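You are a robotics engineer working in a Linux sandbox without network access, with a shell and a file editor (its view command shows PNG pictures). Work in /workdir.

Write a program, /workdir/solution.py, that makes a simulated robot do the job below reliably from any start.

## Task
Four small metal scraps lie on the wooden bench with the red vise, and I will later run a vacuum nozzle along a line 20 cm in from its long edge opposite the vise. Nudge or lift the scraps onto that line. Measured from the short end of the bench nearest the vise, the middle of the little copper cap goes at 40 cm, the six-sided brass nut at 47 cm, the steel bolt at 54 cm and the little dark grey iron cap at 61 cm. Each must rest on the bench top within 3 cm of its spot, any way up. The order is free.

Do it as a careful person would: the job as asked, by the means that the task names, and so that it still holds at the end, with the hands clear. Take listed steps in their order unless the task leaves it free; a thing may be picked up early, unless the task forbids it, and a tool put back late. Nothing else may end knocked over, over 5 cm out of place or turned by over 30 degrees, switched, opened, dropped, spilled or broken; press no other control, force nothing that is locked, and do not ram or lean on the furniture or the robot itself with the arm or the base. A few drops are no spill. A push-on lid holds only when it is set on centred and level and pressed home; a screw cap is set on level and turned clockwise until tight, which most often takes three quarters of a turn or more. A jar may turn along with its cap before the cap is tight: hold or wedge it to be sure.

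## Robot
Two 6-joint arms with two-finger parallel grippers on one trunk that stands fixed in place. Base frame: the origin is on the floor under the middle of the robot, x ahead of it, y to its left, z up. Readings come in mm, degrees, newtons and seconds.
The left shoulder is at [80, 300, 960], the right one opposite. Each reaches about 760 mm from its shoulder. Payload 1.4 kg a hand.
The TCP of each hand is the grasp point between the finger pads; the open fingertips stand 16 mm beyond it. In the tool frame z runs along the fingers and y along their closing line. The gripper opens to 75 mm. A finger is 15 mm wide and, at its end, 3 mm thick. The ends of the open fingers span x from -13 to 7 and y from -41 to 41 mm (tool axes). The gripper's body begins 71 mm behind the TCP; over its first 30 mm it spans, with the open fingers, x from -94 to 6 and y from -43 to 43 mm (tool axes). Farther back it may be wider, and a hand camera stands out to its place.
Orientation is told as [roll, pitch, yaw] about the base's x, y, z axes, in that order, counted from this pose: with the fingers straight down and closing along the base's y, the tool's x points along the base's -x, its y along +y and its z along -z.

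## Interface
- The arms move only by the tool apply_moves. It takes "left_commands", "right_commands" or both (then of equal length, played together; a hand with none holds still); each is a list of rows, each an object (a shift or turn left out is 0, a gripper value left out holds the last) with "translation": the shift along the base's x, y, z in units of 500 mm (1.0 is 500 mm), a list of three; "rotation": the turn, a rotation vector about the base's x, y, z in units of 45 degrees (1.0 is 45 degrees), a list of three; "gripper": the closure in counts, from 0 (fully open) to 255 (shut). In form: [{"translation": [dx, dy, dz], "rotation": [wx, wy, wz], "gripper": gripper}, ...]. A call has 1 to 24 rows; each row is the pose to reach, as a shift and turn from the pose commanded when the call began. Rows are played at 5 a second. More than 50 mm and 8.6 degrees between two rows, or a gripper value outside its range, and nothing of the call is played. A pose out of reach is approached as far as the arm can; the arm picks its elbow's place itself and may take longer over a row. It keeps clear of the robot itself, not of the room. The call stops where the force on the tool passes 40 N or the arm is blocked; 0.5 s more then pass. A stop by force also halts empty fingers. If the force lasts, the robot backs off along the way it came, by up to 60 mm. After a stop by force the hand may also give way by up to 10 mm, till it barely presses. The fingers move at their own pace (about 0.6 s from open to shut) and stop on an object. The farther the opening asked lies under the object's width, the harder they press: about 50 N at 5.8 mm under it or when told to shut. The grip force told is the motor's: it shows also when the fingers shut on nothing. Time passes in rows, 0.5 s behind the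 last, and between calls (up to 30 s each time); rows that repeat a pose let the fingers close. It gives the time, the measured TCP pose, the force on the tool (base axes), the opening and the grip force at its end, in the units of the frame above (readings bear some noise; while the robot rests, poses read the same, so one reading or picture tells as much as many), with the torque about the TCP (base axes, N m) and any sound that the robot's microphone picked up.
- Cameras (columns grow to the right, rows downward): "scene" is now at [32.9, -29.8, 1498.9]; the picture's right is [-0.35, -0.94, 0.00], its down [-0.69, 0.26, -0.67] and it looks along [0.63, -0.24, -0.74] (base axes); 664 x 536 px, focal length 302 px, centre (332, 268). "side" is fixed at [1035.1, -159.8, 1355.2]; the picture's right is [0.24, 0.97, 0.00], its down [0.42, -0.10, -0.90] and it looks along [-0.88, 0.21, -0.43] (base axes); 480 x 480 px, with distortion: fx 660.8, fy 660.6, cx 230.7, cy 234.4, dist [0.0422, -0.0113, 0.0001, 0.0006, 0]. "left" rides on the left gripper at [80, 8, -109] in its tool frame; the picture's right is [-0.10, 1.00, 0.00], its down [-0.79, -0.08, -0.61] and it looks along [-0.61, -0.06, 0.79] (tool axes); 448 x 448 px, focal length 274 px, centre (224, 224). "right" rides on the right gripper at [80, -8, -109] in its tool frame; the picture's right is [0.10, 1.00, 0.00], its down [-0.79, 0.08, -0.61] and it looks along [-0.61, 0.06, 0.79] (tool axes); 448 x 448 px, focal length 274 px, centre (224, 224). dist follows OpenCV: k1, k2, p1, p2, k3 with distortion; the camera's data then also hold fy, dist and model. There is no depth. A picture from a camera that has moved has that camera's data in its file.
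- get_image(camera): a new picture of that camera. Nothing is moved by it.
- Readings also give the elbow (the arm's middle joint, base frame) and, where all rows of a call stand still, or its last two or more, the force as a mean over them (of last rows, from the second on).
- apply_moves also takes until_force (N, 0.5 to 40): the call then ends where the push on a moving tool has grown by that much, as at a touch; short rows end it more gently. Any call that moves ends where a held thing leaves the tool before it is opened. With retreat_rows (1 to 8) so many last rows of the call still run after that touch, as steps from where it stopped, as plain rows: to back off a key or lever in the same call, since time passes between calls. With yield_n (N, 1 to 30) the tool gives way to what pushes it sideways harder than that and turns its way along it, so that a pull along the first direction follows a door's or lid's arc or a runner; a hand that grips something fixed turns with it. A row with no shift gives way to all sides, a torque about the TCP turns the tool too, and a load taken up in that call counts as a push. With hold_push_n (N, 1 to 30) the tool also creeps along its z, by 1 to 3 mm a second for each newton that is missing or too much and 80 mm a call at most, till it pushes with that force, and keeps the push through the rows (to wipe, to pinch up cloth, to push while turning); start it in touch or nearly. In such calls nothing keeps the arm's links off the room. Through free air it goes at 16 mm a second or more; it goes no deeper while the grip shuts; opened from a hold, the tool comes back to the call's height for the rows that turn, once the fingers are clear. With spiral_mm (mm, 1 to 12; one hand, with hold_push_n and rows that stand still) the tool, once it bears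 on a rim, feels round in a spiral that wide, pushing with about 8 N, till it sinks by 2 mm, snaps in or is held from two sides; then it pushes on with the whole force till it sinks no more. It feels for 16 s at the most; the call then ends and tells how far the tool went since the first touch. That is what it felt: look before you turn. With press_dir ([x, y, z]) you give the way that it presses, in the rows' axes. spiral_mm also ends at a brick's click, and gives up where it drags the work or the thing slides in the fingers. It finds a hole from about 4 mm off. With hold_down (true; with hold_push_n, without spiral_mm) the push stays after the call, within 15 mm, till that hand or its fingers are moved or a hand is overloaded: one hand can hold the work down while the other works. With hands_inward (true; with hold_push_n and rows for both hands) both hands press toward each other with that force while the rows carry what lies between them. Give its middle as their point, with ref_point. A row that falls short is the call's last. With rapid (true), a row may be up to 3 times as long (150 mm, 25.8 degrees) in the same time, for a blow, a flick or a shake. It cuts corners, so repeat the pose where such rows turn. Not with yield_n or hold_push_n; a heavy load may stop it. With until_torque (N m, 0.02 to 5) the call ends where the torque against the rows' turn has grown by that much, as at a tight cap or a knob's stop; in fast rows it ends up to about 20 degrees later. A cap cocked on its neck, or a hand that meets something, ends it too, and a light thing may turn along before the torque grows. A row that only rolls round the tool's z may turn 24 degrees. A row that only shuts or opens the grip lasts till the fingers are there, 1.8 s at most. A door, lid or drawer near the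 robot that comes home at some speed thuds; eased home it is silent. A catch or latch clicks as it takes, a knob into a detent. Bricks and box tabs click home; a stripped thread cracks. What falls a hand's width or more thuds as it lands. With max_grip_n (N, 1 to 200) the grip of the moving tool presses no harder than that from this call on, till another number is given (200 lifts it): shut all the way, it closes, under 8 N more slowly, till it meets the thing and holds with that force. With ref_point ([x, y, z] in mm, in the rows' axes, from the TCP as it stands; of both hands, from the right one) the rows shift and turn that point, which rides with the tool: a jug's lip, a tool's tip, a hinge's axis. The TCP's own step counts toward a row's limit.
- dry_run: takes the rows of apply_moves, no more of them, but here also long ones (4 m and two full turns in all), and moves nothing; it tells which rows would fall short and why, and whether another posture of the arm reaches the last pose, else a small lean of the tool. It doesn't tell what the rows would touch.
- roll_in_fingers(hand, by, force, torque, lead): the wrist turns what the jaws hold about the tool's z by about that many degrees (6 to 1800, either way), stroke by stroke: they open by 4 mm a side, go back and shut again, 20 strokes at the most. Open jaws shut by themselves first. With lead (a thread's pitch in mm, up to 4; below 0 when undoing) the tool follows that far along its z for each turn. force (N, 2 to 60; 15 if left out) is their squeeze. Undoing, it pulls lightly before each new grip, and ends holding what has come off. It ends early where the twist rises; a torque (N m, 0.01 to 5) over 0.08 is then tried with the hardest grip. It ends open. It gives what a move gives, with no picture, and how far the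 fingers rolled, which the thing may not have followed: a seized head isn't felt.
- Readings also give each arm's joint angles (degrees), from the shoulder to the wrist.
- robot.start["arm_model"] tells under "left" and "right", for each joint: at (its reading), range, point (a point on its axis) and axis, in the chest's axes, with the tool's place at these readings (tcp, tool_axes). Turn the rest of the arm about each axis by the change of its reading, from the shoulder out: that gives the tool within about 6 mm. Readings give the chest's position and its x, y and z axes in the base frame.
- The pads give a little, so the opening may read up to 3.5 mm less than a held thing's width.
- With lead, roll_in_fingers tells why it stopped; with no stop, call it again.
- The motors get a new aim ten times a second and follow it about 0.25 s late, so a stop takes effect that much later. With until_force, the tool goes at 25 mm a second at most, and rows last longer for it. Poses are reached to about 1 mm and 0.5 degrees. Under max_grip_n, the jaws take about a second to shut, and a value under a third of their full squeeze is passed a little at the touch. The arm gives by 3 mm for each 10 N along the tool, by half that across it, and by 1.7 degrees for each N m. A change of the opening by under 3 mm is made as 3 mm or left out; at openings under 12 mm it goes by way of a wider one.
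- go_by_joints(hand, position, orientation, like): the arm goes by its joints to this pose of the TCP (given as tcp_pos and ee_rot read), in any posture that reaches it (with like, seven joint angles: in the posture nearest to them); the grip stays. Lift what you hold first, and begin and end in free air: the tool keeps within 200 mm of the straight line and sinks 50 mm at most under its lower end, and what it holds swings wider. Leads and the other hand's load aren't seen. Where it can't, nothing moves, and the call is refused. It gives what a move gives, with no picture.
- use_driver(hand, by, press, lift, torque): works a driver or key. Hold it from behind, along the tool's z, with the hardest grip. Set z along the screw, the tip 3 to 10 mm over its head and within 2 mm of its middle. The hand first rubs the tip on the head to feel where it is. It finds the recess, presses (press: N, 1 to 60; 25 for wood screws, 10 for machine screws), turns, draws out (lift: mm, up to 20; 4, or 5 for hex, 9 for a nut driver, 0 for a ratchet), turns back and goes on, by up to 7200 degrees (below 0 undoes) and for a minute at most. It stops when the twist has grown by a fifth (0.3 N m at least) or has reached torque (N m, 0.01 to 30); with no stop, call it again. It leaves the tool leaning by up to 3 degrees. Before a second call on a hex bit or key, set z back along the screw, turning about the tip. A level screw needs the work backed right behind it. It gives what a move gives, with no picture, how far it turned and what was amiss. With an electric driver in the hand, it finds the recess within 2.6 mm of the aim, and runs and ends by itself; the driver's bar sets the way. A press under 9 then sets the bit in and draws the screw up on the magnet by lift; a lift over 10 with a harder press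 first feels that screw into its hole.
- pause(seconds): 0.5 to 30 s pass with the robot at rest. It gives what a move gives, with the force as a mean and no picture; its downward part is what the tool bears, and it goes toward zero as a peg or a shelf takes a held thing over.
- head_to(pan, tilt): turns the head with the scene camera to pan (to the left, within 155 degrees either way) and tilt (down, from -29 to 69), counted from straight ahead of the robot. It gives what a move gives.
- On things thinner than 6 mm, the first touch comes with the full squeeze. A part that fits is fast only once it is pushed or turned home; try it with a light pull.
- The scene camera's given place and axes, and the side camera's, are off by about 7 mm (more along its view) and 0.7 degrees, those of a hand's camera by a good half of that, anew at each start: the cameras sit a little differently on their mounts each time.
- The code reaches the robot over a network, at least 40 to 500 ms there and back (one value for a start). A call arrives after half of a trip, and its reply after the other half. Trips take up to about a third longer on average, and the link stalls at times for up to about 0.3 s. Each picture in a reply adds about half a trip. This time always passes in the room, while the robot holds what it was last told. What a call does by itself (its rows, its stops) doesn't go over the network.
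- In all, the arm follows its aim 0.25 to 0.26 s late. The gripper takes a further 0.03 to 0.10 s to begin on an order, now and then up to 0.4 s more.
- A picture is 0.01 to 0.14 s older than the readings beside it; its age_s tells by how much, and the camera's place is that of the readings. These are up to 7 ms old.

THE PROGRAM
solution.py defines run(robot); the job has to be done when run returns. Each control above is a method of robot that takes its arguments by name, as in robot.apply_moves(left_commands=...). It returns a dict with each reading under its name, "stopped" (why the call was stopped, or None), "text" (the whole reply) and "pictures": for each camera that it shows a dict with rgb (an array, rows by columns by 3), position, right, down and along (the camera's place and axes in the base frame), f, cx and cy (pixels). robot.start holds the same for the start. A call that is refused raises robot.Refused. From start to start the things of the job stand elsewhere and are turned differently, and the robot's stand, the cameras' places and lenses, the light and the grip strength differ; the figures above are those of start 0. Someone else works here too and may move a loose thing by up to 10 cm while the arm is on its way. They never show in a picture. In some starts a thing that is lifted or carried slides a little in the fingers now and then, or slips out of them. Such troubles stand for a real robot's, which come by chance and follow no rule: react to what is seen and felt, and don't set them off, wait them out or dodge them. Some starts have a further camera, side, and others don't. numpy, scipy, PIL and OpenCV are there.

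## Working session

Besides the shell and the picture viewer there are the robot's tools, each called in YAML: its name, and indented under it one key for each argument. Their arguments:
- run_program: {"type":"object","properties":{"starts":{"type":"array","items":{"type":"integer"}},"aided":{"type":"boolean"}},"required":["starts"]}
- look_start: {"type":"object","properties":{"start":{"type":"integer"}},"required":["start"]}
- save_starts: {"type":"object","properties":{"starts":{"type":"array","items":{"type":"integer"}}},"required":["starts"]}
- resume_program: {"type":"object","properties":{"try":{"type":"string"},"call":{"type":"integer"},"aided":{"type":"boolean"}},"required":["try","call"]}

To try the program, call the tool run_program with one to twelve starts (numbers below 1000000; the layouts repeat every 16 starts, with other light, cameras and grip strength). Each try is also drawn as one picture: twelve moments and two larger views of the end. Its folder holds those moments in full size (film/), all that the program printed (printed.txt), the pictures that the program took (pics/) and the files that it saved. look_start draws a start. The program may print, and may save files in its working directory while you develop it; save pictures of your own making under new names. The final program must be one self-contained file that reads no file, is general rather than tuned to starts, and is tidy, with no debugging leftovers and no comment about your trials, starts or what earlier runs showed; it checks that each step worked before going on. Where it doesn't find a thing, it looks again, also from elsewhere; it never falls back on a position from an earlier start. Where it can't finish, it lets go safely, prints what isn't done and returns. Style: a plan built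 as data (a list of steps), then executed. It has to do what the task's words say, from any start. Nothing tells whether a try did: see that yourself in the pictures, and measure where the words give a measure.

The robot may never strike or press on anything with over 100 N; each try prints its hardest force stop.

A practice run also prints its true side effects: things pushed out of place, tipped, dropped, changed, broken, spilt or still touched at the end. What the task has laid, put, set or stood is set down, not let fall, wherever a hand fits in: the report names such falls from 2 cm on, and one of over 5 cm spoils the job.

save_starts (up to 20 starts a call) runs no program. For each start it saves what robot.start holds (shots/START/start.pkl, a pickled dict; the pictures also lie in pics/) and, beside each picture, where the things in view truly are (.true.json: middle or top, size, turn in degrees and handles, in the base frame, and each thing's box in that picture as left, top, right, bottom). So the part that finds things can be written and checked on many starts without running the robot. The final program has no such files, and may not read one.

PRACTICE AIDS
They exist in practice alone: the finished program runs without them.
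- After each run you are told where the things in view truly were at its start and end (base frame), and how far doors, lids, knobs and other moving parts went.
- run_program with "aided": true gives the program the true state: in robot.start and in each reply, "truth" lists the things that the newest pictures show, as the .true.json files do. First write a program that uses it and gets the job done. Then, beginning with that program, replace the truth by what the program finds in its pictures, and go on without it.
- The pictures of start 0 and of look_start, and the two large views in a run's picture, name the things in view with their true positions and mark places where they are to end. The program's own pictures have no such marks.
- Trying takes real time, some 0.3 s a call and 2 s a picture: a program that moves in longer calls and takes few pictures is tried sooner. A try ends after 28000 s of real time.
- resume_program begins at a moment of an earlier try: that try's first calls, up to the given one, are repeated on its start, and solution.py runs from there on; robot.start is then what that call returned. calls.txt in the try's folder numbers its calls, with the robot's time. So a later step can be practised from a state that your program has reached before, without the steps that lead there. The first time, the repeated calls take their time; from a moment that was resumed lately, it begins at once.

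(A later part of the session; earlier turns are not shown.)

```bash
cd /workdir && ls && cat build.sh && wc -l core_*.py dev_tail.py && cat core_motion.py core_view.py
```

```text
build.sh
core_bench.py
core_motion.py
core_plan.py
core_see.py
core_view.py
core_work.py
dev_bolt.py
dev_collect.py
dev_tail.py
kin.py
lg.py
m0.png
m1.png
m2.png
m3.png
mont.py
pics
ref.npy
ref.py
refrgb.npy
runs
shots
sol.py
solution.py
start0
t_b.py
t_cal.py
t_col.py
t_det.py
t_fix.py
t_hov.py
t_model.py
t_plan.py
t_pose.py
t_stat.py
v1.py
v2.py
v3.py
v4.py
v5.py
v6.py
v7.py
v8.py
v9.py
z.png
cat core_motion.py core_view.py core_bench.py core_see.py core_plan.py core_work.py > sol.py
if [ "$1" = dev ]; then cat sol.py dev_tail.py > solution.py; elif [ "$1" = final ]; then cp sol.py solution.py; fi
   81 core_bench.py
  271 core_motion.py
  176 core_plan.py
  149 core_see.py
  199 core_view.py
  226 core_work.py
   68 dev_tail.py
 1170 total
"""Line up four metal scraps on the bench with the red vise.

Lengths are in mm and angles in degrees, in the robot's base frame unless noted.
"""
from dataclasses import dataclass, replace
from itertools import combinations, product

import cv2
import numpy as np
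from scipy import ndimage
from scipy.optimize import least_squares
from scipy.spatial import cKDTree
from scipy.spatial.transform import Rotation

# The job: how far from the vise's end of the bench each scrap belongs.
COPPER, NUT, BOLT, IRON = "copper cap", "brass nut", "steel bolt", "iron cap"
SPOT_FROM_END = {COPPER: 400.0, NUT: 470.0, BOLT: 540.0, IRON: 610.0}
LINE_FROM_EDGE = 200.0
ALLOWED_MISS = 30.0

# The scraps as cylinders (radius, length): the bolt lies, the others stand.
BUILD = {COPPER: (10.0, 15.0), NUT: (11.4, 18.0), BOLT: (5.5, 52.0), IRON: (10.5, 16.0)}
SCRAP_RADIUS, MID_HEIGHT = 11.0, 8.0

# The robot.
SIDES = {"left": 1.0, "right": -1.0}
FINGERS_DOWN = np.diag([-1.0, 1.0, -1.0])
FULL_OPENING = 75.0
TIP = np.array([7.0, 0.0, 16.0])      # the fingers' lowest corner, tool axes
PINCH = np.array([0.5, 0.0, 4.0])     # where a scrap sits best between them
FINGER_OUTLINE = [                    # tool z, least tool x, thickness
    (16, 0, 2.5), (0, -8, 4.5), (-12, -16, 6.5), (-32, -30, 15), (-52, -55, 23), (-71, -90, 23)]
LEAST_ELBOW = 22.0
UP = np.array([0.0, 0.0, 1.0])

# The way of working.
GOOD_MISS = 16.0                      # a scrap nearer to its spot is left in peace
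LEAST_FIT = 0.25                      # of a scrap's outline to the pictures
LEAST_CLOSE_FIT = 0.4
OPENINGS, WIDE_OPENINGS = (46.0, 34.0), (74.0,)
TILTS = (15, 20, 25, 30, 35, 40, 45, 49, 53)  # beyond that the hand's camera meets the bench
GRIP_N, TOUCH_N = 15.0, 25.0
HOVER, LOW_HOVER, CARRY_HEIGHT = 58.0, 26.0, 14.0
AMPLE_ROOM = 20.0
IMPOSSIBLE = 1000.0                   # the cost of what is out of reach or would bump into something
LOOKOUTS = [                          # x, y, height over the rest pose, yaw, tilt; for the left hand
    (290, 470, 210, -10, 35), (330, 170, 235, -20, 35), (400, 50, 190, -55, 38), (370, 120, 180, 20, 38)]
VANTAGES = [                          # the head's pan and tilt, and the lookouts' shift outward
    (-5, 48, 0), (-12, 45, 30), (3, 51, -25)]
MOST_PLANS = 30


class Setback(Exception):
    """A step didn't work; the robot has to look again and plan anew."""


# ---------------------------------------------------------------- poses

def attitude(yaw, tilt):
    """Tool axes for fingers that close level and lean toward `yaw` by `tilt`."""
    angles = np.stack(np.broadcast_arrays(yaw, -np.asarray(tilt)), -1)
    return Rotation.from_euler("ZY", angles, degrees=True).as_matrix() @ FINGERS_DOWN


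def turn_between(axes_from, axes_to):
    return Rotation.from_matrix(axes_to @ np.swapaxes(axes_from, -1, -2)).as_rotvec(degrees=True)


def heading(angle):
    return np.array([np.cos(np.radians(angle)), np.sin(np.radians(angle))])


def bearing(vector):
    return np.degrees(np.arctan2(vector[..., 1], vector[..., 0]))


def distance(a, b):
    return np.linalg.norm(np.subtract(a, b), axis=-1)


@dataclass
class Pose:
    """Place and axes of a tool; both may be stacks of many poses."""
    pos: np.ndarray
    axes: np.ndarray

    def __getitem__(self, index):
        return Pose(self.pos[index], self.axes[index])

    def raised(self, height):
        return Pose(self.pos + height * UP, self.axes)

    def backed(self, height, farther=0.0):
        """Drawn up by `height`, halfway between straight up and along the fingers, then `farther` back."""
        slope = self.axes[..., 2] - UP
        ahead = np.cross(self.axes[..., 1], UP)
        return Pose(self.pos + height * slope / slope[..., 2:] - farther * ahead, self.axes)

    def fixed(self, fix):
        """Shifted by the first three numbers and turned in place by the last three."""
        return Pose(self.pos + fix[:3], Rotation.from_rotvec(fix[3:], degrees=True).as_matrix() @ self.axes)

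    def carry(self, points):
        """Points given in tool axes, in the base frame."""
        return self.pos[..., None, :] + points @ np.swapaxes(self.axes, -1, -2)

    def way_to(self, other, step=15.0, step_turn=5.0):
        """Evenly spaced poses on the straight way to `other`, without the first."""
        turn = turn_between(self.axes, other.axes)
        count = int(max(distance(self.pos, other.pos) / step, np.linalg.norm(turn) / step_turn)) + 1
        share = np.arange(1, count + 1)[:, None] / count
        return Pose(self.pos + share * (other.pos - self.pos),
                    Rotation.from_rotvec(share * turn, degrees=True).as_matrix() @ self.axes)


def joined(stacks):
    return Pose(np.concatenate([poses.pos for poses in stacks]), np.concatenate([poses.axes for poses in stacks]))


def at_level(xy, z):
    return np.concatenate([xy, np.full(np.shape(xy)[:-1] + (1,), z)], -1)


def pinch_pose(xy, yaw, tilt, bench_z):
    """The pose with the fingertips on the bench and a scrap at `xy` between them."""
    axes = attitude(yaw, tilt)
    pos = at_level(xy, 0.0) - axes @ PINCH
    pos[..., 2] = bench_z - (axes @ TIP)[..., 2]
    return Pose(pos, axes)


def finger_points(opening, side):
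    """Points on the outside of one finger, in tool axes."""
    depths, backs, thicknesses = np.array(FINGER_OUTLINE[::-1], float).T
    points = []
    for z in np.linspace(depths[0], depths[-1], 12):
        back, thickness = np.interp(z, depths, backs), np.interp(z, depths, thicknesses)
        for x in np.linspace(back, TIP[0], 2 + int((TIP[0] - back) / 18)):
            points += [(x, side * (opening / 2 + y), z) for y in (0.0, thickness)]
    return np.array(points)


def hand_balls(opening):
    """Balls (middles in tool axes, radii) that stand in for a hand with its wrist and camera."""
    balls = [(*point, 1.0) for side in (-1, 1) for point in finger_points(opening, side)]
    balls += [(x, y, -86, 18) for x in (-79, -44, -9) for y in (-28, 0, 28)]
    balls += [(-44, 0, z, 42) for z in (-125, -160, -200, -240)]
    balls += [(x, 0, -118, 10) for x in (10, 30, 50)] + [(80, y, -114, 16) for y in (-8, 8)]
    balls = np.array(balls, float)
    return balls[:, :3], balls[:, 3]


# ---------------------------------------------------------------- the arms

class Arm:
    """One arm: what it can reach, and moves checked against its readings."""

    def __init__(self, robot, name):
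        self.robot, self.name, self.side = robot, name, SIDES[name]
        self.readings = robot.start
        model = robot.start["arm_model"][name]
        chest, chest_axes = np.array(robot.start["chest position"]), np.array(robot.start["chest axes"])
        used = [i for i, axis in enumerate(model["axis"]) if np.any(axis)]
        self.rest_angles = np.array(model["at"])[used]
        self.limits = np.array(model["range"])[used] + [3.0, -3.0]
        self.limits[2, 0] = LEAST_ELBOW
        self.pivots = chest + np.array(model["point"])[used] @ chest_axes
        self.hinges = np.array(model["axis"])[used] @ chest_axes
        self.rest = Pose(chest + np.array(model["tcp"]) @ chest_axes, (np.array(model["tool_axes"]) @ chest_axes).T)
        self.parking, self.lobby = self.station(200, 440, 150, 35, 10), self.station(280, 200, 170, 0, 15)
        self.mount, self.fix, self.usual_fix = np.zeros(3), np.zeros(6), np.zeros(6)  # see View

    def station(self, x, y, height, yaw, tilt):
        """A pose given for the left hand, mirrored for the right one."""
        return Pose(np.array([x, self.side * y, self.rest.pos[2] + height]), attitude(self.side * yaw, tilt))

    @property
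    def told_pose(self):
        turn = Rotation.from_euler("xyz", self.readings[self.name + "_ee_rot"], degrees=True)
        return Pose(np.array(self.readings[self.name + "_tcp_pos"]), turn.as_matrix() @ FINGERS_DOWN)

    @property
    def pose(self):
        """The told pose, put right by what the hand's last picture of the bench showed."""
        return self.told_pose.fixed(self.fix)

    @property
    def tip_z(self):
        return self.pose.carry(TIP[None])[0, 2]

    @property
    def opening(self):
        return self.readings[self.name + "_width"]

    def outward(self, xy):
        """The yaw in which the arm points when it reaches for `xy`."""
        return bearing(xy - self.pivots[0, :2])

    def reaches(self, poses):
        """Which of a stack of poses the arm can take, by damped Newton steps on its joints."""
        lever, poses = 200.0, poses.fixed(-self.usual_fix)
        angles = np.tile(self.rest_angles, (len(poses.pos), 1))
        for _ in range(30):
            axes, shift, pivots, hinges = np.eye(3)[None], np.zeros((len(angles), 3)), [], []
            for pivot, hinge, change in zip(self.pivots, self.hinges, (angles - self.rest_angles).T):
                pivots.append(axes @ pivot + shift)
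                hinges.append(axes @ hinge + 0 * shift)
                axes = axes @ Rotation.from_rotvec(change[:, None] * hinge, degrees=True).as_matrix()
                shift = pivots[-1] - axes @ pivot
            pos = axes @ self.rest.pos + shift
            error = np.hstack([poses.pos - pos, lever * np.radians(turn_between(axes @ self.rest.axes, poses.axes))])
            slope = np.stack([np.hstack([np.cross(h, pos - p), lever * h]) for p, h in zip(pivots, hinges)], 1)
            step = np.linalg.solve(slope @ slope.transpose(0, 2, 1) + 25 * np.eye(6), slope @ error[..., None])
            angles = np.clip(angles + np.clip(np.degrees(step[..., 0]), -15, 15), *self.limits.T)
        return np.linalg.norm(error, axis=1) < 0.5

    def play(self, rows, **options):
        """Tells whether the rows ran through; only a touch that was asked for may stop them."""
        self.readings = self.robot.apply_moves(**{self.name + "_commands": rows}, **options)
        if self.readings["stopped"] and "until_force" not in options:
            raise Setback(f"the {self.name} hand was stopped: {self.readings['stopped']}")
        return not self.readings["stopped"]

    def move(self, goal, speed=150.0, **options):
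        """Go straight to a pose. Friction in the joints leaves the hand some mm off."""
        while True:
            start = self.pose
            way = start.way_to(goal, speed / 5, 7.0)[:24]
            rows = [{"translation": list(shift / 500), "rotation": list(turn / 45)}
                    for shift, turn in zip(way.pos - start.pos, turn_between(start.axes, way.axes))]
            if not self.play(rows, **options):
                return False
            if distance(self.pose.pos, way.pos[-1]) > 45.0:
                raise Setback(f"the {self.name} hand fell short of its way")
            if len(rows) < 24:
                return True

    def settle(self, goal, slack):
        """Go to a pose and make up for what friction leaves of the way."""
        for _ in range(4):
            self.move(goal, speed=80.0)
            if distance(self.pose.pos, goal.pos) < slack:
                break

    def park(self):
        if distance(self.pose.pos, self.parking.pos) > 40.0:
            self.move(self.lobby)
            self.move(self.parking)

    def lower(self, goal):
        """Feel down to a pose on the bench; tells how far above it the hand came to rest.

        The arm is soft, so it bears on something once a good deal of the ordered way stays unspent.
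        """
        if self.pose.pos[2] > goal.pos[2] + LOW_HOVER + 10.0:
            self.move(goal.backed(LOW_HOVER), speed=80.0)
        unspent = 0.0
        for _ in range(8):
            free = self.move(goal, speed=25.0, until_force=TOUCH_N)
            gap = self.pose.pos[2] - goal.pos[2]
            unspent += gap if free else 16.0
            if unspent > 30.0 or (gap < 2.2 and distance(self.pose.pos[:2], goal.pos[:2]) < 2.5):
                break
        return gap

    def set_opening(self, opening):
        self.play([{"gripper": 255 * (1 - opening / FULL_OPENING)}] * 4, max_grip_n=GRIP_N)

    @property
    def holds(self):
        return self.opening > 4.0 and self.readings[self.name + "_grip_force"] > 3.0


# ---------------------------------------------------------------- cameras

class View:
    """A picture and its camera's place.

    `fix` is the shift and turn from the told place to the real one. For a hand's camera it turns
    about the TCP and holds for the whole hand, whose joints have more play than the readings show.
    """

    def __init__(self, picture, hand=None, opening=None):
        self.rgb = np.asarray(picture["rgb"])
        self.told_pos = np.array(picture["position"], float)
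        self.told_axes = Rotation.from_matrix(np.array([picture[k] for k in ("right", "down", "along")]).T).as_matrix()
        self.focal, self.middle = picture["f"], np.array([picture["cx"], picture["cy"]]) - 0.5
        self.hand, self.opening = hand, opening
        self.mount = np.zeros(3)
        self.fix = np.zeros(6)

    @property
    def camera(self):
        pivot = self.told_pos if self.hand is None else self.hand.pos
        turn = Rotation.from_rotvec(self.fix[3:], degrees=True).as_matrix()
        lever = self.told_pos + self.told_axes @ self.mount - pivot
        return Pose(pivot + self.fix[:3] + turn @ lever, turn @ self.told_axes)

    def pixels(self, points):
        camera = self.camera
        local = (points - camera.pos) @ camera.axes
        return self.middle + self.focal * local[..., :2] / np.maximum(local[..., 2:], 1e-3)

    def shows(self, point):
        return bool(np.all(np.abs(self.pixels(point) - self.middle) < self.middle + 20))

    def hand_pixels(self, points):
        """Where points of the camera's own hand, given in tool axes, show."""
        return self.pixels(self.hand.fixed(self.fix).carry(points))

    def ground(self, pixels, z):
        """Where the rays through pixels meet the level z; far away for rays that never do."""
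        camera, slopes = self.camera, (pixels - self.middle) / self.focal
        rays = np.concatenate([slopes, np.ones_like(slopes[..., :1])], -1) @ camera.axes.T
        return camera.pos[:2] + rays[..., :2] * (z - camera.pos[2]) / np.minimum(rays[..., 2:], -1e-3)

    def sample(self, image, points):
        """The values of an image of this view at a 2-D array of points; 0 outside of it."""
        pixels = np.clip(self.pixels(points), -1e4, 1e4).astype(np.float32)
        return cv2.remap(image, pixels[..., 0], pixels[..., 1], cv2.INTER_LINEAR)

    def open_sight(self, margin=4):
        """1 where the picture isn't covered by the camera's own hand."""
        sight = np.ones(self.rgb.shape[:2], np.uint8)
        if self.hand is not None:
            body = np.array([(x, y, z) for x in (-94, 6) for y in (-60, 60) for z in (-64, -85)], float)
            for part in (finger_points(self.opening, -1), finger_points(self.opening, 1), body):
                cv2.fillConvexPoly(sight, cv2.convexHull(self.hand_pixels(part).round().astype(np.int32)), 0)
        return cv2.erode(sight, np.ones((2 * margin + 1,) * 2, np.uint8))


def find_mount(views):
    """How far a hand's camera sits off its told place, from where the fingertips show."""
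    view, zoom = views[0], 4
    grey = np.max([v.rgb.mean(2, dtype=np.float32) for v in views], axis=0)
    tips = np.array([(6.5, side * (view.opening / 2 + 1.0), 15.7) for side in (-1, 1)])
    found = []
    for corner in view.hand_pixels(tips).astype(int) - 25:
        patch = cv2.resize(grey[corner[1]:corner[1] + 60, corner[0]:corner[0] + 50], None,
                           fx=zoom, fy=zoom, interpolation=cv2.INTER_CUBIC)
        labels, _ = ndimage.label(patch < np.mean(np.percentile(patch, [3, 60])))
        rows, cols = np.nonzero(labels == np.bincount(labels[-1], minlength=2)[1:].argmax() + 1)
        apex = np.array([cols[rows < rows.min() + 2 * zoom].mean() + 0.5, rows.min()])
        found.append(corner + apex / zoom - 0.5)

    def misfit(mount):
        view.mount = mount
        return (view.hand_pixels(tips) - found).ravel()
    fit = least_squares(misfit, np.zeros(3))
    return fit.x if np.linalg.norm(fit.x) < 15.0 and np.abs(fit.fun).max() < 3.0 else np.zeros(3)


class Chart:
    """A level grid over the robot's workplace, for pictures as seen from straight above."""

    def __init__(self, cell):
        self.cell, self.origin = cell, np.array([200.0, -750.0])
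        self.xy = self.origin + cell * np.stack(np.indices((int(750 / cell), int(1400 / cell))), -1)

    def grain(self, view, z):
        """The pattern at level z, free of lighting, and how finely it is seen (pixels a mm)."""
        points, eye = at_level(self.xy, z), view.camera.pos
        away = distance(points, eye)
        steepness = (eye[2] - z) / away
        seen = ((view.sample(view.open_sight(), points) > 0) & (steepness > 0.25)).astype(np.float32)
        grey = cv2.GaussianBlur(np.log(view.rgb.mean(2, dtype=np.float32) + 20), (0, 0), 0.7)
        grey = view.sample(grey, points) * seen
        fine, coarse = (cv2.GaussianBlur(grey, (0, 0), s) / (cv2.GaussianBlur(seen, (0, 0), s) + 1e-6)
                        for s in (1.0, 5.0))
        return np.clip(fine - coarse, -0.1, 0.1) * seen, seen * view.focal * np.sqrt(steepness) / away

    def matches(self, grain, seen, reference, search, most=400):
        """Where patches of one pattern lie, and where they lie in another."""
        half, margin = 13, int(search / self.cell)
        border = half + margin
        whole = ndimage.minimum_filter(seen, 2 * half + 1)[border:-border, border:-border]
        stride = max(5, int(np.sqrt(whole.sum() / most)))
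        found = []
        for row, col in border + stride * np.argwhere(whole[::stride, ::stride]):
            fit = cv2.matchTemplate(reference[row - border:row + border + 1, col - border:col + border + 1],
                                    grain[row - half:row + half + 1, col - half:col + half + 1], cv2.TM_CCOEFF_NORMED)
            r, c = np.unravel_index(fit.argmax(), fit.shape)
            if fit[r, c] > 0.55 and 0 < r < 2 * margin and 0 < c < 2 * margin:
                before, after = fit[[r - 1, r], [c, c - 1]], fit[[r + 1, r], [c, c + 1]]
                sharpness = 2 * fit[r, c] - before - after
                if sharpness.min() > 0.01:
                    shift = np.array([r, c]) - margin + (after - before) / sharpness / 2
                    found.append([self.xy[row, col], self.xy[row, col] + self.cell * shift])
        return np.reshape(found, (-1, 2, 2))


def agreeing(found, slack):
    """Those matches that one smooth mapping explains."""
    if len(found) < 12:
        return found[:0]
    _, good = cv2.findHomography(found[:, 0], found[:, 1], cv2.RANSAC, slack, maxIters=5000)
    return found[:0] if good is None or good.sum() < 12 else found[good.ravel() > 0]


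def rough_bench_height(views_by_hand, levels):
    """The level at which the pictures of each hand show the same pattern."""
    chart = Chart(6.0)

    def agreement(z):
        return sum(np.sum(a * b) for views in views_by_hand
                   for a, b in combinations([chart.grain(view, z)[0] for view in views], 2))
    return max(levels, key=agreement)


def adjust_together(scene, hand_views, bench_z):
    """Fix all views and the bench's height so that they agree on its top. Drops views that don't."""
    values = np.append(bench_z, np.zeros(6 + 6 * len(hand_views)))
    usual = np.repeat([4.0, 0.4] + [6.0, 2.5] * len(hand_views), 3)
    views = [scene] + hand_views

    def misfit(values):
        for view, fix in zip(views, values[1:].reshape(-1, 6)):
            view.fix = fix
        gaps = [view.pixels(at_level(scene.ground(in_scene, values[0]), values[0])) - in_view
                for view, in_view, in_scene in pairs]
        return np.concatenate([np.ravel(gap) / slack for gap in gaps] + [values[1:] / usual])

    for cell, search, slack in ((3.0, 75.0, 4.0), (2.0, 16.0, 1.5), (1.5, 6.0, 1.0)):
        chart, z, pairs = Chart(cell), values[0], []
        reference, _ = chart.grain(scene, z)
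        for view in hand_views:
            grain, fineness = chart.grain(view, z)
            found = at_level(agreeing(chart.matches(grain, fineness > 0, reference, search), slack), z)
            if len(found):
                pairs.append((view, view.pixels(found[:, 0]), scene.pixels(found[:, 1])))
        if len(pairs) < 3:
            raise Setback("the pictures of the bench don't fit together")
        values = least_squares(misfit, values, x_scale=np.append(5.0, usual)).x
        misfit(values)
    return values[0], [view for view, _, _ in pairs]


class Pattern:
    """The bench top's grain and stains: the common ruler for all later pictures."""

    def __init__(self, views, bench_z):
        self.chart, self.z = Chart(1.5), bench_z
        grains, fineness = map(np.array, zip(*(self.chart.grain(view, bench_z) for view in views)))
        self.grain = (np.sum(grains * fineness ** 2, 0) / (np.sum(fineness ** 2, 0) + 1e-9)).astype(np.float32)

    def place(self, view):
        """Fix a view so that it agrees with the pattern, starting at or near its present fix;
        tells whether that worked."""
        guess = view.fix
        for rise, nod in ((0, 0), (-6, 2), (6, -2), (-12, 0), (12, 0), (0, 3), (0, -3)):
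            view.fix = guess + np.append(rise * UP, nod * view.told_axes[:, 0])
            if self.converge(view) and np.all(np.abs(view.fix - guess) < np.repeat([30.0, 7.0], 3)):
                return True
        view.fix = guess
        return False

    def converge(self, view):
        guess, usual = view.fix, np.repeat([6.0, 1.5], 3)
        for search, slack in ((27.0, 2.5), (9.0, 1.0), (4.5, 0.8)):
            grain, fineness = self.chart.grain(view, self.z)
            found = at_level(agreeing(self.chart.matches(grain, fineness > 0, self.grain, search), slack), self.z)
            if not len(found):
                return False
            pixels = view.pixels(found[:, 0])

            def misfit(fix):
                view.fix = fix
                return np.append((view.pixels(found[:, 1]) - pixels) / slack, (fix - guess) / usual)
            view.fix = least_squares(misfit, view.fix, loss="soft_l1").x
        return True
```

```bash
cd /workdir && cat core_bench.py core_see.py
```

```text
# ---------------------------------------------------------------- the bench

@dataclass
class Bench:
    """The bench top: its height, the corner that the job measures from, and the ways from there."""
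    z: float
    corner: np.ndarray
    inward: np.ndarray
    along: np.ndarray

    def spot(self, name):
        return self.corner + LINE_FROM_EDGE * self.inward + SPOT_FROM_END[name] * self.along

    def inset(self, xy):
        """How far a place lies inside of the near edge and the vise's end."""
        return np.minimum((xy - self.corner) @ self.inward, (xy - self.corner) @ self.along)

    def grid(self, cell):
        """Places all over the part of the top that the arms can get near."""
        steps = np.stack(np.meshgrid(np.arange(-10.0, 420.0, cell), np.arange(0.0, 1100.0, cell), indexing="ij"), -1)
        return self.corner + steps @ [self.inward, self.along]


def shared_steps(views, z, origin, across, along, offsets, places):
    """The colour step across lines at level z, as far as all views that see a place show it.

    The top's own edges lie at the same place in every view; things above or below it don't.
    """
    points = at_level(origin + offsets[:, None, None] * across + places[None, :, None] * along, z)
    steps = []
    for view in views:
        colour = cv2.GaussianBlur(view.sample(view.rgb, points).astype(np.float32), (5, 5), 1.0)
        seen = ndimage.minimum_filter(view.sample(view.open_sight(), points), 7) > 0
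        step = np.linalg.norm(np.gradient(colour, axis=0), axis=2) / (colour.mean(2) + 100)
        steps.append(np.where(seen, step, np.inf))
    steps = np.sort(steps, axis=0)
    count = np.isfinite(steps).sum(0)
    return np.where(count >= 2, np.take_along_axis(steps, count[None] // 4, 0)[0], 0.0)


def find_long_edge(views, z):
    """A point of the edge that faces the robot, and the way in from it."""
    offsets, places = np.arange(200.0, 700.0, 2.0), np.arange(-300.0, 400.0, 4.0)
    steps = shared_steps(views, z, np.zeros(2), heading(0), heading(90), offsets, places)

    def best_line(angle):
        rows = np.arange(len(offsets))[:, None] - np.tan(np.radians(angle)) * places / 2.0
        strength = ndimage.map_coordinates(steps, [rows, np.indices(steps.shape)[1]], order=1).mean(1)
        return strength.max(), offsets[strength.argmax()], angle
    _, offset, angle = max(map(best_line, np.arange(-20.0, 20.0, 0.1)))
    return np.array([offset, 0.0]), heading(angle)


def find_vise(scene, z, edge, inward):
    """The foot of the largest deep red thing that stands on the far half of the bench."""
    red, green, blue = scene.rgb.astype(float).transpose(2, 0, 1)
    labels, count = ndimage.label(ndimage.binary_closing(red > 1.8 * np.maximum(green, blue) + 10, iterations=2))
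    feet = []
    for label in range(1, count + 1):
        rows, cols = np.nonzero(labels == label)
        foot = scene.ground(np.array([cols.mean(), rows.max()]), z)
        if len(rows) > 150 and 550 < (foot - edge) @ inward < 1000 and np.linalg.norm(foot - edge) < 1250:
            feet.append((len(rows), *foot))
    if not feet:
        raise Setback("the red vise isn't in sight")
    return np.array(max(feet)[1:])


def find_bench(views, z):
    edge, inward = find_long_edge(views, z)
    leftward = np.array([-inward[1], inward[0]])
    vise = (find_vise(views[0], z, edge, inward) - edge) @ leftward
    along = -np.sign(vise) * leftward
    offsets = -abs(vise) + np.arange(-450.0, 0.0, 2.0)
    strength = shared_steps(views, z, edge, along, inward, offsets, np.arange(10.0, 500.0, 4.0))
    strength = np.median(strength, axis=1)
    if strength.max() < 2.5 * np.median(strength):
        raise Setback("the bench's short end doesn't show")
    return Bench(z, edge + offsets[strength.argmax()] * along, inward, along)


# ---------------------------------------------------------------- things on the bench

@dataclass
class Scrap:
    """Where a scrap lies; `yaw` matters for the bolt only."""
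    name: str
    xy: np.ndarray
    yaw: float = 0.0

    def balls(self, bench_z):
        """Middles of balls of SCRAP_RADIUS that cover it."""
        shifts = np.linspace(-20, 20, 5) if self.name == BOLT else np.zeros(1)
        return at_level(self.xy + shifts[:, None] * heading(self.yaw), bench_z + MID_HEIGHT)

    def outline(self, view, bench_z, margin):
        """Places at mid height that show `margin` outside of its outline in a view."""
        radius, length = BUILD[self.name]
        ahead, across = (np.append(heading(self.yaw + turn), 0.0) for turn in (0, 90))
        axis, other, height = (ahead, UP, 7.0) if self.name == BOLT else (UP, ahead, length / 2)
        rim = (radius + margin) * heading(np.arange(0.0, 360.0, 22.5)).T @ [across, other]
        half = (length / 2 + margin) * axis
        corners = np.append(self.xy, bench_z + height) + np.vstack([rim - half, rim + half])
        hull = cv2.convexHull(view.ground(view.pixels(corners), bench_z + MID_HEIGHT).astype(np.float32))[:, 0]
        hull = np.vstack([hull, hull[:1]])
        run = np.append(0.0, np.cumsum(distance(hull[1:], hull[:-1])))
        return np.stack([np.interp(np.arange(40) / 40 * run[-1], run, column) for column in hull.T], -1)


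def ramp(values, low, high):
    return np.clip((values - low) / (high - low), 0.0, 1.0)


class Sight:
    """A placed view, with each pixel rated from 0 to 1 for how coppery, brassy and steely it is
    beside the bench's wood, and for whether anything at all covers the wood there."""

    def __init__(self, view, bench):
        ground = view.ground(np.stack(np.indices(view.rgb.shape[:2])[::-1], -1), bench.z)
        on_top = (bench.inset(ground) > 2.0) & (view.open_sight() > 0)
        near = on_top & (distance(ground, bench.spot(NUT)) < 400)
        if near.sum() < 2000:
            raise Setback("a camera doesn't see the bench")
        logs = np.log(cv2.GaussianBlur(view.rgb.astype(np.float32), (0, 0), 0.7) + 8)
        wood = near & (view.rgb.max(2) < 250)
        logs -= np.median(logs[wood if wood.sum() > 2000 else near], axis=0)
        redness, yellowness, light = logs[..., 0] - logs[..., 1], logs[..., 1] - logs[..., 2], logs.mean(2)
        window = int(40 * view.focal / np.median(distance(at_level(ground[near], bench.z), view.camera.pos)))
        coded = np.clip(128 + 60 * np.where(on_top, light, 0), 0, 255).astype(np.uint8)
        light -= (cv2.medianBlur(coded, 2 * window + 1) - 128.0) / 60
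        hue = redness - 0.45 * yellowness
        copper = ramp(hue, 0.07, 0.15) * ramp(redness, 0.05, 0.15)
        brass = ramp(-hue, 0.02, 0.10) * ramp(yellowness, 0.1, 0.25)
        plain = np.max([ramp(-yellowness, 0.10, 0.20), ramp(-light, 0.35, 0.8), ramp(light, 0.2, 0.45)], axis=0)
        misty = ramp(-cv2.GaussianBlur(yellowness, (0, 0), 1.5), 0.03, 0.11)
        ratings = [copper, brass, plain * (1 - np.maximum(copper, brass)), np.max([copper, brass, plain, misty], axis=0)]
        self.view, self.on_top = view, on_top.astype(np.float32)
        self.ratings = (np.dstack(ratings) * on_top[..., None]).astype(np.float32)
        slopes = np.gradient(cv2.GaussianBlur(logs, (0, 0), 1.0), axis=(0, 1))
        self.edges = (np.tanh(np.linalg.norm(np.dstack(slopes), axis=2) / 0.2) * on_top).astype(np.float32)


def mean_ratings(sights, points):
    """The four ratings at a grid of points, as a mean over the cameras that see each point."""
    seen = sum(sight.view.sample(sight.on_top, points) for sight in sights)
    return sum(sight.view.sample(sight.ratings, points) for sight in sights) / np.maximum(seen, 1.0)[..., None]


def disc(radius):
    """A round mask; the radius is in cells."""
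    return np.hypot(*np.indices((2 * int(radius) + 1,) * 2) - int(radius)) <= radius


class Clutter:
    """The large things on the bench, as columns that stand on the top and look covered from all sides."""

    def __init__(self, sights, bench):
        cell, layer = 5.0, 10.0
        xy = bench.grid(cell)
        standing = ndimage.binary_opening(mean_ratings(sights, at_level(xy, bench.z + 4))[..., 3] > 0.85, disc(20 / cell))
        layers = []
        for height in np.arange(layer / 2, 170.0, layer):
            layers.append(standing)
            above = at_level(xy, bench.z + height + layer)
            standing = (standing & (mean_ratings(sights, above)[..., 3] > 0.55)
                        & (cv2.dilate(mean_ratings(sights[:1], above)[..., 3], np.ones((3, 3))) > 0.25))
        points = np.array([at_level(xy, bench.z + layer * (index + 0.5)) for index in range(len(layers))])
        self.everything = cKDTree(points[np.array(layers)])
        self.tall = cKDTree(points[:, layers[int(100 / layer)]].reshape(-1, 3))

    def room(self, points, radii):
        """The free space around balls. Tall things get a wide berth, as thin handles don't show."""
        near, tall = (tree.query(points, distance_upper_bound=120.0)[0] for tree in (self.everything, self.tall))
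        return np.minimum(near - radii - 3.0, 0.3 * (tall - radii))


def fit_scrap(guess, sights, bench, reach, step, turns):
    """The scrap near a guess whose outline fits the pictures best, and how well (0 to 1)."""
    shifts = step * (np.argwhere(disc(reach / step)) - int(reach / step))
    sights = [sight for sight in sights if sight.view.shows(np.append(guess.xy, bench.z))]

    def rated(scrap, margin):
        """Per shift, the colours along the outline, and how solid its most solid third is."""
        colours, most, seen = np.zeros((len(shifts), 3)), np.zeros(len(shifts)), np.zeros(len(shifts))
        for sight in sights:
            points = at_level(shifts[:, None] + scrap.outline(sight.view, bench.z, margin), bench.z + MID_HEIGHT)
            ratings = sight.view.sample(sight.ratings, points)[..., :3]
            colours += ratings.mean(1)
            most += np.sort(ratings.sum(2), axis=1)[:, -points.shape[1] // 3:].mean(1)
            seen += sight.view.sample(sight.on_top, points).mean(1)
        return colours / np.maximum(seen, 0.7)[:, None], most / np.maximum(seen, 0.7)

    fits = []
    for turn in turns if guess.name == BOLT else [0.0]:
        scrap = Scrap(guess.name, guess.xy, guess.yaw + turn)
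        (inside, _), (_, outside) = rated(scrap, -1.5), rated(scrap, 4.0)
        contrast = inside.sum(1) - outside
        best = contrast.argmax()
        copper, brass, _ = inside[best] / (inside[best].sum() + 1e-6)
        colour = {COPPER: copper - brass, NUT: brass - copper}.get(guess.name, 0.5 - copper - brass)
        fits.append((contrast[best] * ramp(colour, 0.0, 0.35), Scrap(guess.name, guess.xy + shifts[best], scrap.yaw)))
    return max(fits, key=lambda fit: fit[0])


def sharpen(scrap, sight, bench):
    """A cap or nut, shifted a little so that its outline lies on the edges in a close picture."""
    shifts = 0.5 * (np.argwhere(disc(12)) - 12)
    points = at_level(shifts[:, None] + scrap.outline(sight.view, bench.z, 0.0), bench.z + MID_HEIGHT)
    return Scrap(scrap.name, scrap.xy + shifts[sight.view.sample(sight.edges, points).mean(1).argmax()], scrap.yaw)


def find_scraps(sights, bench, clutter):
    """The scraps that show: small things that stand alone, each named by its best fit."""
    cell = 2.0
    points = at_level(bench.grid(cell), bench.z + MID_HEIGHT)
    solid = mean_ratings(sights, points)[..., :3].sum(2)
    small = cv2.GaussianBlur(solid, (0, 0), 6 / cell) - cv2.GaussianBlur(solid, (0, 0), 18 / cell)
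    small *= clutter.everything.query(points, distance_upper_bound=20.0)[0] > 12.0
    peaks = (small == ndimage.maximum_filter(small, int(24 / cell))) & (small > 0.1)
    places = points[peaks][np.argsort(-small[peaks])][:16, :2]
    fits = [fit_scrap(Scrap(name, xy), sights, bench, 20.0 if name == BOLT else 10.0, 2.5, np.arange(0.0, 180.0, 12.0))
            for xy in places for name in SPOT_FROM_END]
    scraps = {}
    for score, scrap in sorted(fits, key=lambda fit: -fit[0]):
        if score > LEAST_FIT and scrap.name not in scraps and all(
                distance(scrap.xy, other.xy) > 1.5 * SCRAP_RADIUS for other in scraps.values()):
            scraps[scrap.name] = fit_scrap(scrap, sights, bench, 3.0, 1.0, np.arange(-9.0, 10.0, 3.0))[1]
    return scraps
```

```bash
cd /workdir && cat core_plan.py dev_tail.py
```

```text
# ---------------------------------------------------------------- planning

@dataclass
class Stance:
    """How a hand stands at a place on the bench, and what speaks against that."""
    cost: float
    arm: Arm
    xy: np.ndarray
    yaw: float
    tilt: float
    opening: float

    def pose(self, bench):
        return pinch_pose(self.xy, self.yaw, self.tilt, bench.z)


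@dataclass
class Transfer:
    """One scrap's way from where it lies to another place."""
    cost: float
    before: Scrap
    after: Scrap
    pick: Stance
    way: list
    place: Stance


class Planner:
    """Turns a picture of the bench into a list of steps."""

    def __init__(self, arms, bench, clutter, failed_picks):
        self.arms, self.bench, self.clutter, self.failed_picks = arms, bench, clutter, failed_picks

    def crowding(self, poses, balls, scraps):
        """For each pose, the cost of how near the balls that ride on the hand come to anything."""
        points, radii = poses.carry(balls[0]), balls[1]
        room = self.clutter.room(points, radii)
        for scrap in scraps:
            gaps = distance(points[..., None, :], scrap.balls(self.bench.z)).min(-1)
            room = np.minimum(room, gaps - radii - SCRAP_RADIUS)
        room = np.minimum(room.min(-1), AMPLE_ROOM)
        return ((AMPLE_ROOM - room) / 6) ** 2 + IMPOSSIBLE * (room < 0)

    def best_way(self, arm, start, goal, vias, balls, scraps):
        """The cost and the waypoints of the best way: straight, or by one of the given poses."""
        options = [[goal]] + [[via, goal] for via in vias]
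        ways = [joined([a.way_to(b) for a, b in zip([start] + option, option)]) for option in options]
        poses = joined(ways)
        costs = self.crowding(poses, balls, scraps) + IMPOSSIBLE * ~arm.reaches(poses)
        costs = np.split(costs, np.cumsum([len(way.pos) for way in ways])[:-1])
        return min(((cost.max() + 0.05 * cost.sum() + 0.1 * len(cost), option) for cost, option in zip(costs, options)),
                   key=lambda rated: rated[0])

    def travel(self, arm, start, goal, scraps):
        """Waypoints for an empty hand between its lobby and a pose just over the bench."""
        low = min(start, goal, key=lambda pose: pose.pos[2])
        vias = [low.backed(height, farther) for height in (10.0, 50.0) for farther in (50.0, 120.0)]
        return self.best_way(arm, start, goal, vias, hand_balls(OPENINGS[0]), scraps)

    def stances(self, arm, places, yaw_offset, openings, others):
        """All ways in which a hand can come down at one of the places, each given with a cost of its own."""
        choices = [(cost, *xy, yaw, tilt) for cost, xy in places for tilt in TILTS
                   for yaw in yaw_offset + np.arange(-300.0, 121.0, 15.0) if abs(yaw - arm.outward(xy)) < 65.0]
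        costs, x, y, yaw, tilt = np.array(choices).T
        xy = np.stack([x, y], -1)
        poses = pinch_pose(xy, yaw, tilt, self.bench.z)
        possible = arm.reaches(poses) & arm.reaches(poses.backed(HOVER))
        if not possible.any():
            return []
        costs, xy, yaw, tilt, poses = (values[possible] for values in (costs, xy, yaw, tilt, poses))
        costs += 0.05 * np.abs(tilt - 25.0) + (np.maximum(tilt - 45.0, 0.0) / 5) ** 2 + 0.02 * np.abs(yaw - arm.outward(xy))
        for spare in (6.0, 13.0, 22.0):
            beyond = Pose(poses.pos + at_level(spare * heading(arm.outward(xy)).T, spare), poses.axes)
            costs += 2.0 * ~arm.reaches(beyond)
        found = []
        for rank, opening in enumerate(openings):
            crowding = np.max([self.crowding(poses.backed(height), hand_balls(opening), others)
                               for height in (0.0, LOW_HOVER, HOVER)], axis=0)
            found += [Stance(cost, arm, *stand, opening)
                      for cost, *stand in zip(costs + crowding + 2.0 * rank, xy, yaw, tilt) if cost < IMPOSSIBLE]
        return found

    def picks(self, arm, scrap, openings, others):
        """Stances to take a scrap, rather not as has failed before. The bolt is best taken across
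        its shank; wide open fingers take it by its ends, or turn it as they close."""
        found = self.stances(arm, [(0.0, scrap.xy)], scrap.yaw, openings, others)
        for pick in found:
            if scrap.name == BOLT:
                askew = abs((pick.yaw - scrap.yaw + 90) % 180 - 90)
                pick.cost += bolt_cost(askew, openings is WIDE_OPENINGS)
            pick.cost += 2.0 * sum(failed.arm is arm and distance(failed.xy, pick.xy) < 15
                                   and abs(failed.yaw - pick.yaw) + 2 * abs(failed.tilt - pick.tilt) < 14
                                   for failed in self.failed_picks)
        return found

    def carry(self, scrap, pick, place, others):
        """The transfer between two stances, low over the bench and around the other things."""
        start, goal = pick.pose(self.bench), place.pose(self.bench)
        load = (scrap.balls(self.bench.z) - start.pos) @ start.axes
        middles, radii = hand_balls(pick.opening - 20.0)
        balls = np.vstack([middles, load]), np.append(radii, [BUILD[scrap.name][0]] * len(load))
        detours = [(pick.xy + share * (place.xy - pick.xy) + length * heading(angle),
                    pick.yaw + share * (place.yaw - pick.yaw))
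                   for share in (0.2, 0.8) for length in (40.0, 85.0) for angle in range(0, 360, 60)]
        vias = [pinch_pose(xy, yaw, pick.tilt, self.bench.z) for xy, yaw in detours if self.bench.inset(xy) > 50.0]
        cost, way = self.best_way(pick.arm, start, goal, vias, balls, others)
        after = Scrap(scrap.name, place.xy, scrap.yaw + place.yaw - pick.yaw)
        return Transfer(pick.cost + cost + place.cost, scrap, after, pick, way, place)

    def transfer(self, name, places, scraps):
        """The best transfer of a scrap to one of the places, or None. The hand keeps its tilt, so
        that the scrap comes down as it stood."""
        scrap, others = scraps[name], [other for other in scraps.values() if other.name != name]
        places = [(cost, xy) for cost, xy in places if all(
            distance(other.balls(0.0)[:, :2], xy).min() > 3 * SCRAP_RADIUS for other in others)]
        pairs = []
        for arm, openings in product(self.arms if places else [], [OPENINGS] + [WIDE_OPENINGS] * (name == BOLT)):
            ends = self.picks(arm, scrap, openings, others), self.stances(arm, places, 0.0, openings, others)
            for tilt in TILTS:
                pair = [min((s for s in end if s.tilt == tilt), key=by_cost, default=None) for end in ends]
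                if all(pair):
                    pairs.append(pair)
        for pick, place in sorted(pairs, key=lambda pair: pair[0].cost + pair[1].cost)[:4]:
            transfer = self.carry(scrap, pick, place, others)
            if transfer.cost < IMPOSSIBLE:
                return transfer
        return None

    def astray(self, scraps):
        return [name for name, scrap in scraps.items() if distance(scrap.xy, self.bench.spot(name)) > GOOD_MISS]

    def homeward(self, scraps):
        """The easiest transfer of a scrap to its spot, or a little short of it; or None."""
        transfers = [self.transfer(name, [(0.4 * short, self.bench.spot(name) - short * self.bench.inward)
                                          for short in (0.0, 10.0)], scraps) for name in self.astray(scraps)]
        return min(filter(None, transfers), key=by_cost, default=None)

    def next_transfers(self, scraps):
        """A transfer to a spot, after one that sets a scrap aside where scraps block each other's
        spots or one has to change hands."""
        direct = self.homeward(scraps)
        if direct:
            return [direct]
        aside = [(0.0, self.bench.spot(name) - 110.0 * self.bench.inward) for name in SPOT_FROM_END]
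        for name in self.astray(scraps):
            first = self.transfer(name, aside, scraps)
            second = first and self.homeward({**scraps, name: first.after})
            if second:
                return [first, second]
        return []

    def plan(self, scraps):
        """The steps, each a name and its arguments, for as much of the job as can be done."""
        steps = []
        while transfers := self.next_transfers(scraps):
            for transfer in transfers:
                arm, scraps = transfer.pick.arm, {**scraps, transfer.after.name: transfer.after}
                steps += [("approach", transfer.pick),
                          ("take", transfer.before, transfer.pick),
                          ("carry", arm, transfer.way),
                          ("set_down", transfer.place),
                          ("withdraw", arm),
                          ("check", scraps)]
        return steps


def by_cost(choice):
    return choice.cost


def bolt_cost(askew, wide):
    if wide:
        return min(8.0 + ((90 - askew) / 7) ** 2, 16.0)
    return (askew / 12) ** 2 + IMPOSSIBLE * (askew > 40)


# ======== development only
import time as _time, pickle as _pickle
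np.set_printoptions(precision=1, suppress=True, linewidth=200)
_N={'copper end cap':COPPER,'flare nut':NUT,'ten millimeter bolt':BOLT,'iron end cap':IRON}
_S={'truth':{}, 'low':False, 'calls':0, 'views':[]}
_play=Arm.play
def play(self, rows, **o):
    try: return _play(self, rows, **o)
    finally:
        r=self.readings; n=self.name
        if _S['low'] or r['stopped'] or 'out of reach' in r['text']:
            w=_S['w']; tip=self.pose.carry(TIP[None])[0]
            print('      %s cmd'%n[0], np.array(rows[-1].get('translation',[0,0,0]))*500, 'tip', tip-[0,0,w.bench.z if w.bench else 0], 'F', np.array(r[n+'_contact_force']), 'w',r[n+'_width'], r[n+'_grip_force'], r['stopped'] or '', 'OUT OF REACH' if 'out of reach' in r['text'] else '')
Arm.play=play
def _wrap(cls,name,after=None,low=None):
    f=getattr(cls,name)
    def g(self,*a,**k):
        if low is not None: old=_S['low']; _S['low']=low
        try: r=f(self,*a,**k)
        finally:
            if low is not None: _S['low']=old
        if after: after(self,r,*a)
        return r
    setattr(cls,name,g)
def _stock(w,r,views):
    b=w.bench; print('  stock', len(views),'z %.1f'%b.z, b.corner, {n[:6]:(s.xy, round(float(distance(s.xy,b.spot(n))))) for n,s in w.scraps.items()})
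_wrap(Worker,'take_stock',_stock)
_wrap(Worker,'survey',lambda w,r: print('  mounts',[a.mount for a in w.arms]))
def _fh(w,r,a):
    print('    fix',a.fix,r[1],_S.get('n'),'tip h %.1f'%(a.tip_z-w.bench.z))
    if not r[1]:
        _S['calls']+=1; _pickle.dump((r[0].__dict__|{'hand':r[0].hand.__dict__},w.pattern.grain.astype(np.float16),w.pattern.z),open('unplaced%d.pkl'%_S['calls'],'wb'))
_wrap(Worker,'find_hand',_fh)
_ag=agreeing
def agreeing(f,s):
    r=_ag(f,s); _S['n']=len(r); return r
_fs=fit_scrap
def fit_scrap(g,sights,b,reach,step,turns):
    r=_fs(g,sights,b,reach,step,turns); _S['fit']=r[0]; _S.setdefault('fits',[]).append(r); return r
_fi=find_scraps
def find_scraps(*a):
    _S['fits']=[]; R=_fi(*a)
    print('  fits',{n[:6]:(round(max([0]+[float(f) for f,s in _S['fits'] if s.name==n and n in R and distance(s.xy,R[n].xy)<8]),2),round(max([0]+[float(f) for f,s in _S['fits'] if s.name==n and all(distance(s.xy,o.xy)>20 for o in R.values())]),2)) for n in SPOT_FROM_END})
    return R
_wrap(Worker,'look_closely',lambda w,r,a,s: print('    close',r.name,r.xy,round(r.yaw),'moved',r.xy-s.xy,'fit %.2f'%_S['fit']))
_wrap(Arm,'lower',lambda a,r,g: print('    lowered %.1f'%r,'xy err',a.pose.pos[:2]-g.pos[:2]),low=True)
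_wrap(Arm,'set_opening',lambda a,r,o: print('    opening',o,a.opening,a.readings[a.name+'_grip_force'],np.array(a.readings[a.name+'_contact_force'])) if o<60 else 0)
def _step(name):
    f=getattr(Worker,name)
    def g(self,*a):
        _S['w']=self
        d=[(x.arm.name,x.xy,round(x.yaw),float(x.tilt),x.opening,round(float(x.cost),1)) for x in a if isinstance(x,Stance)] if name in('approach','set_down') else a[0].name if name=='take' else ''
        print('STEP',name,d,'t=%.0f'%max(x.readings['time_s'] for x in self.arms))
        try: return f(self,*a)
        except Setback: print('    last fit %.2f'%_S.get('fit',0)); raise
    setattr(Worker,name,g)
for _n in ('raise_hands','approach','take','carry','set_down','withdraw','check','let_go'): _step(_n)
_run=run
def run(robot):
    import io, contextlib
    buf=io.StringIO()
    try:
        with contextlib.redirect_stdout(buf): _run(robot)
    finally:
        open('log.txt','w').write(buf.getvalue())
        print('\n'.join(l[:160] for l in buf.getvalue().split('\n') if l.startswith(('Setback','Not done','All four'))))
```

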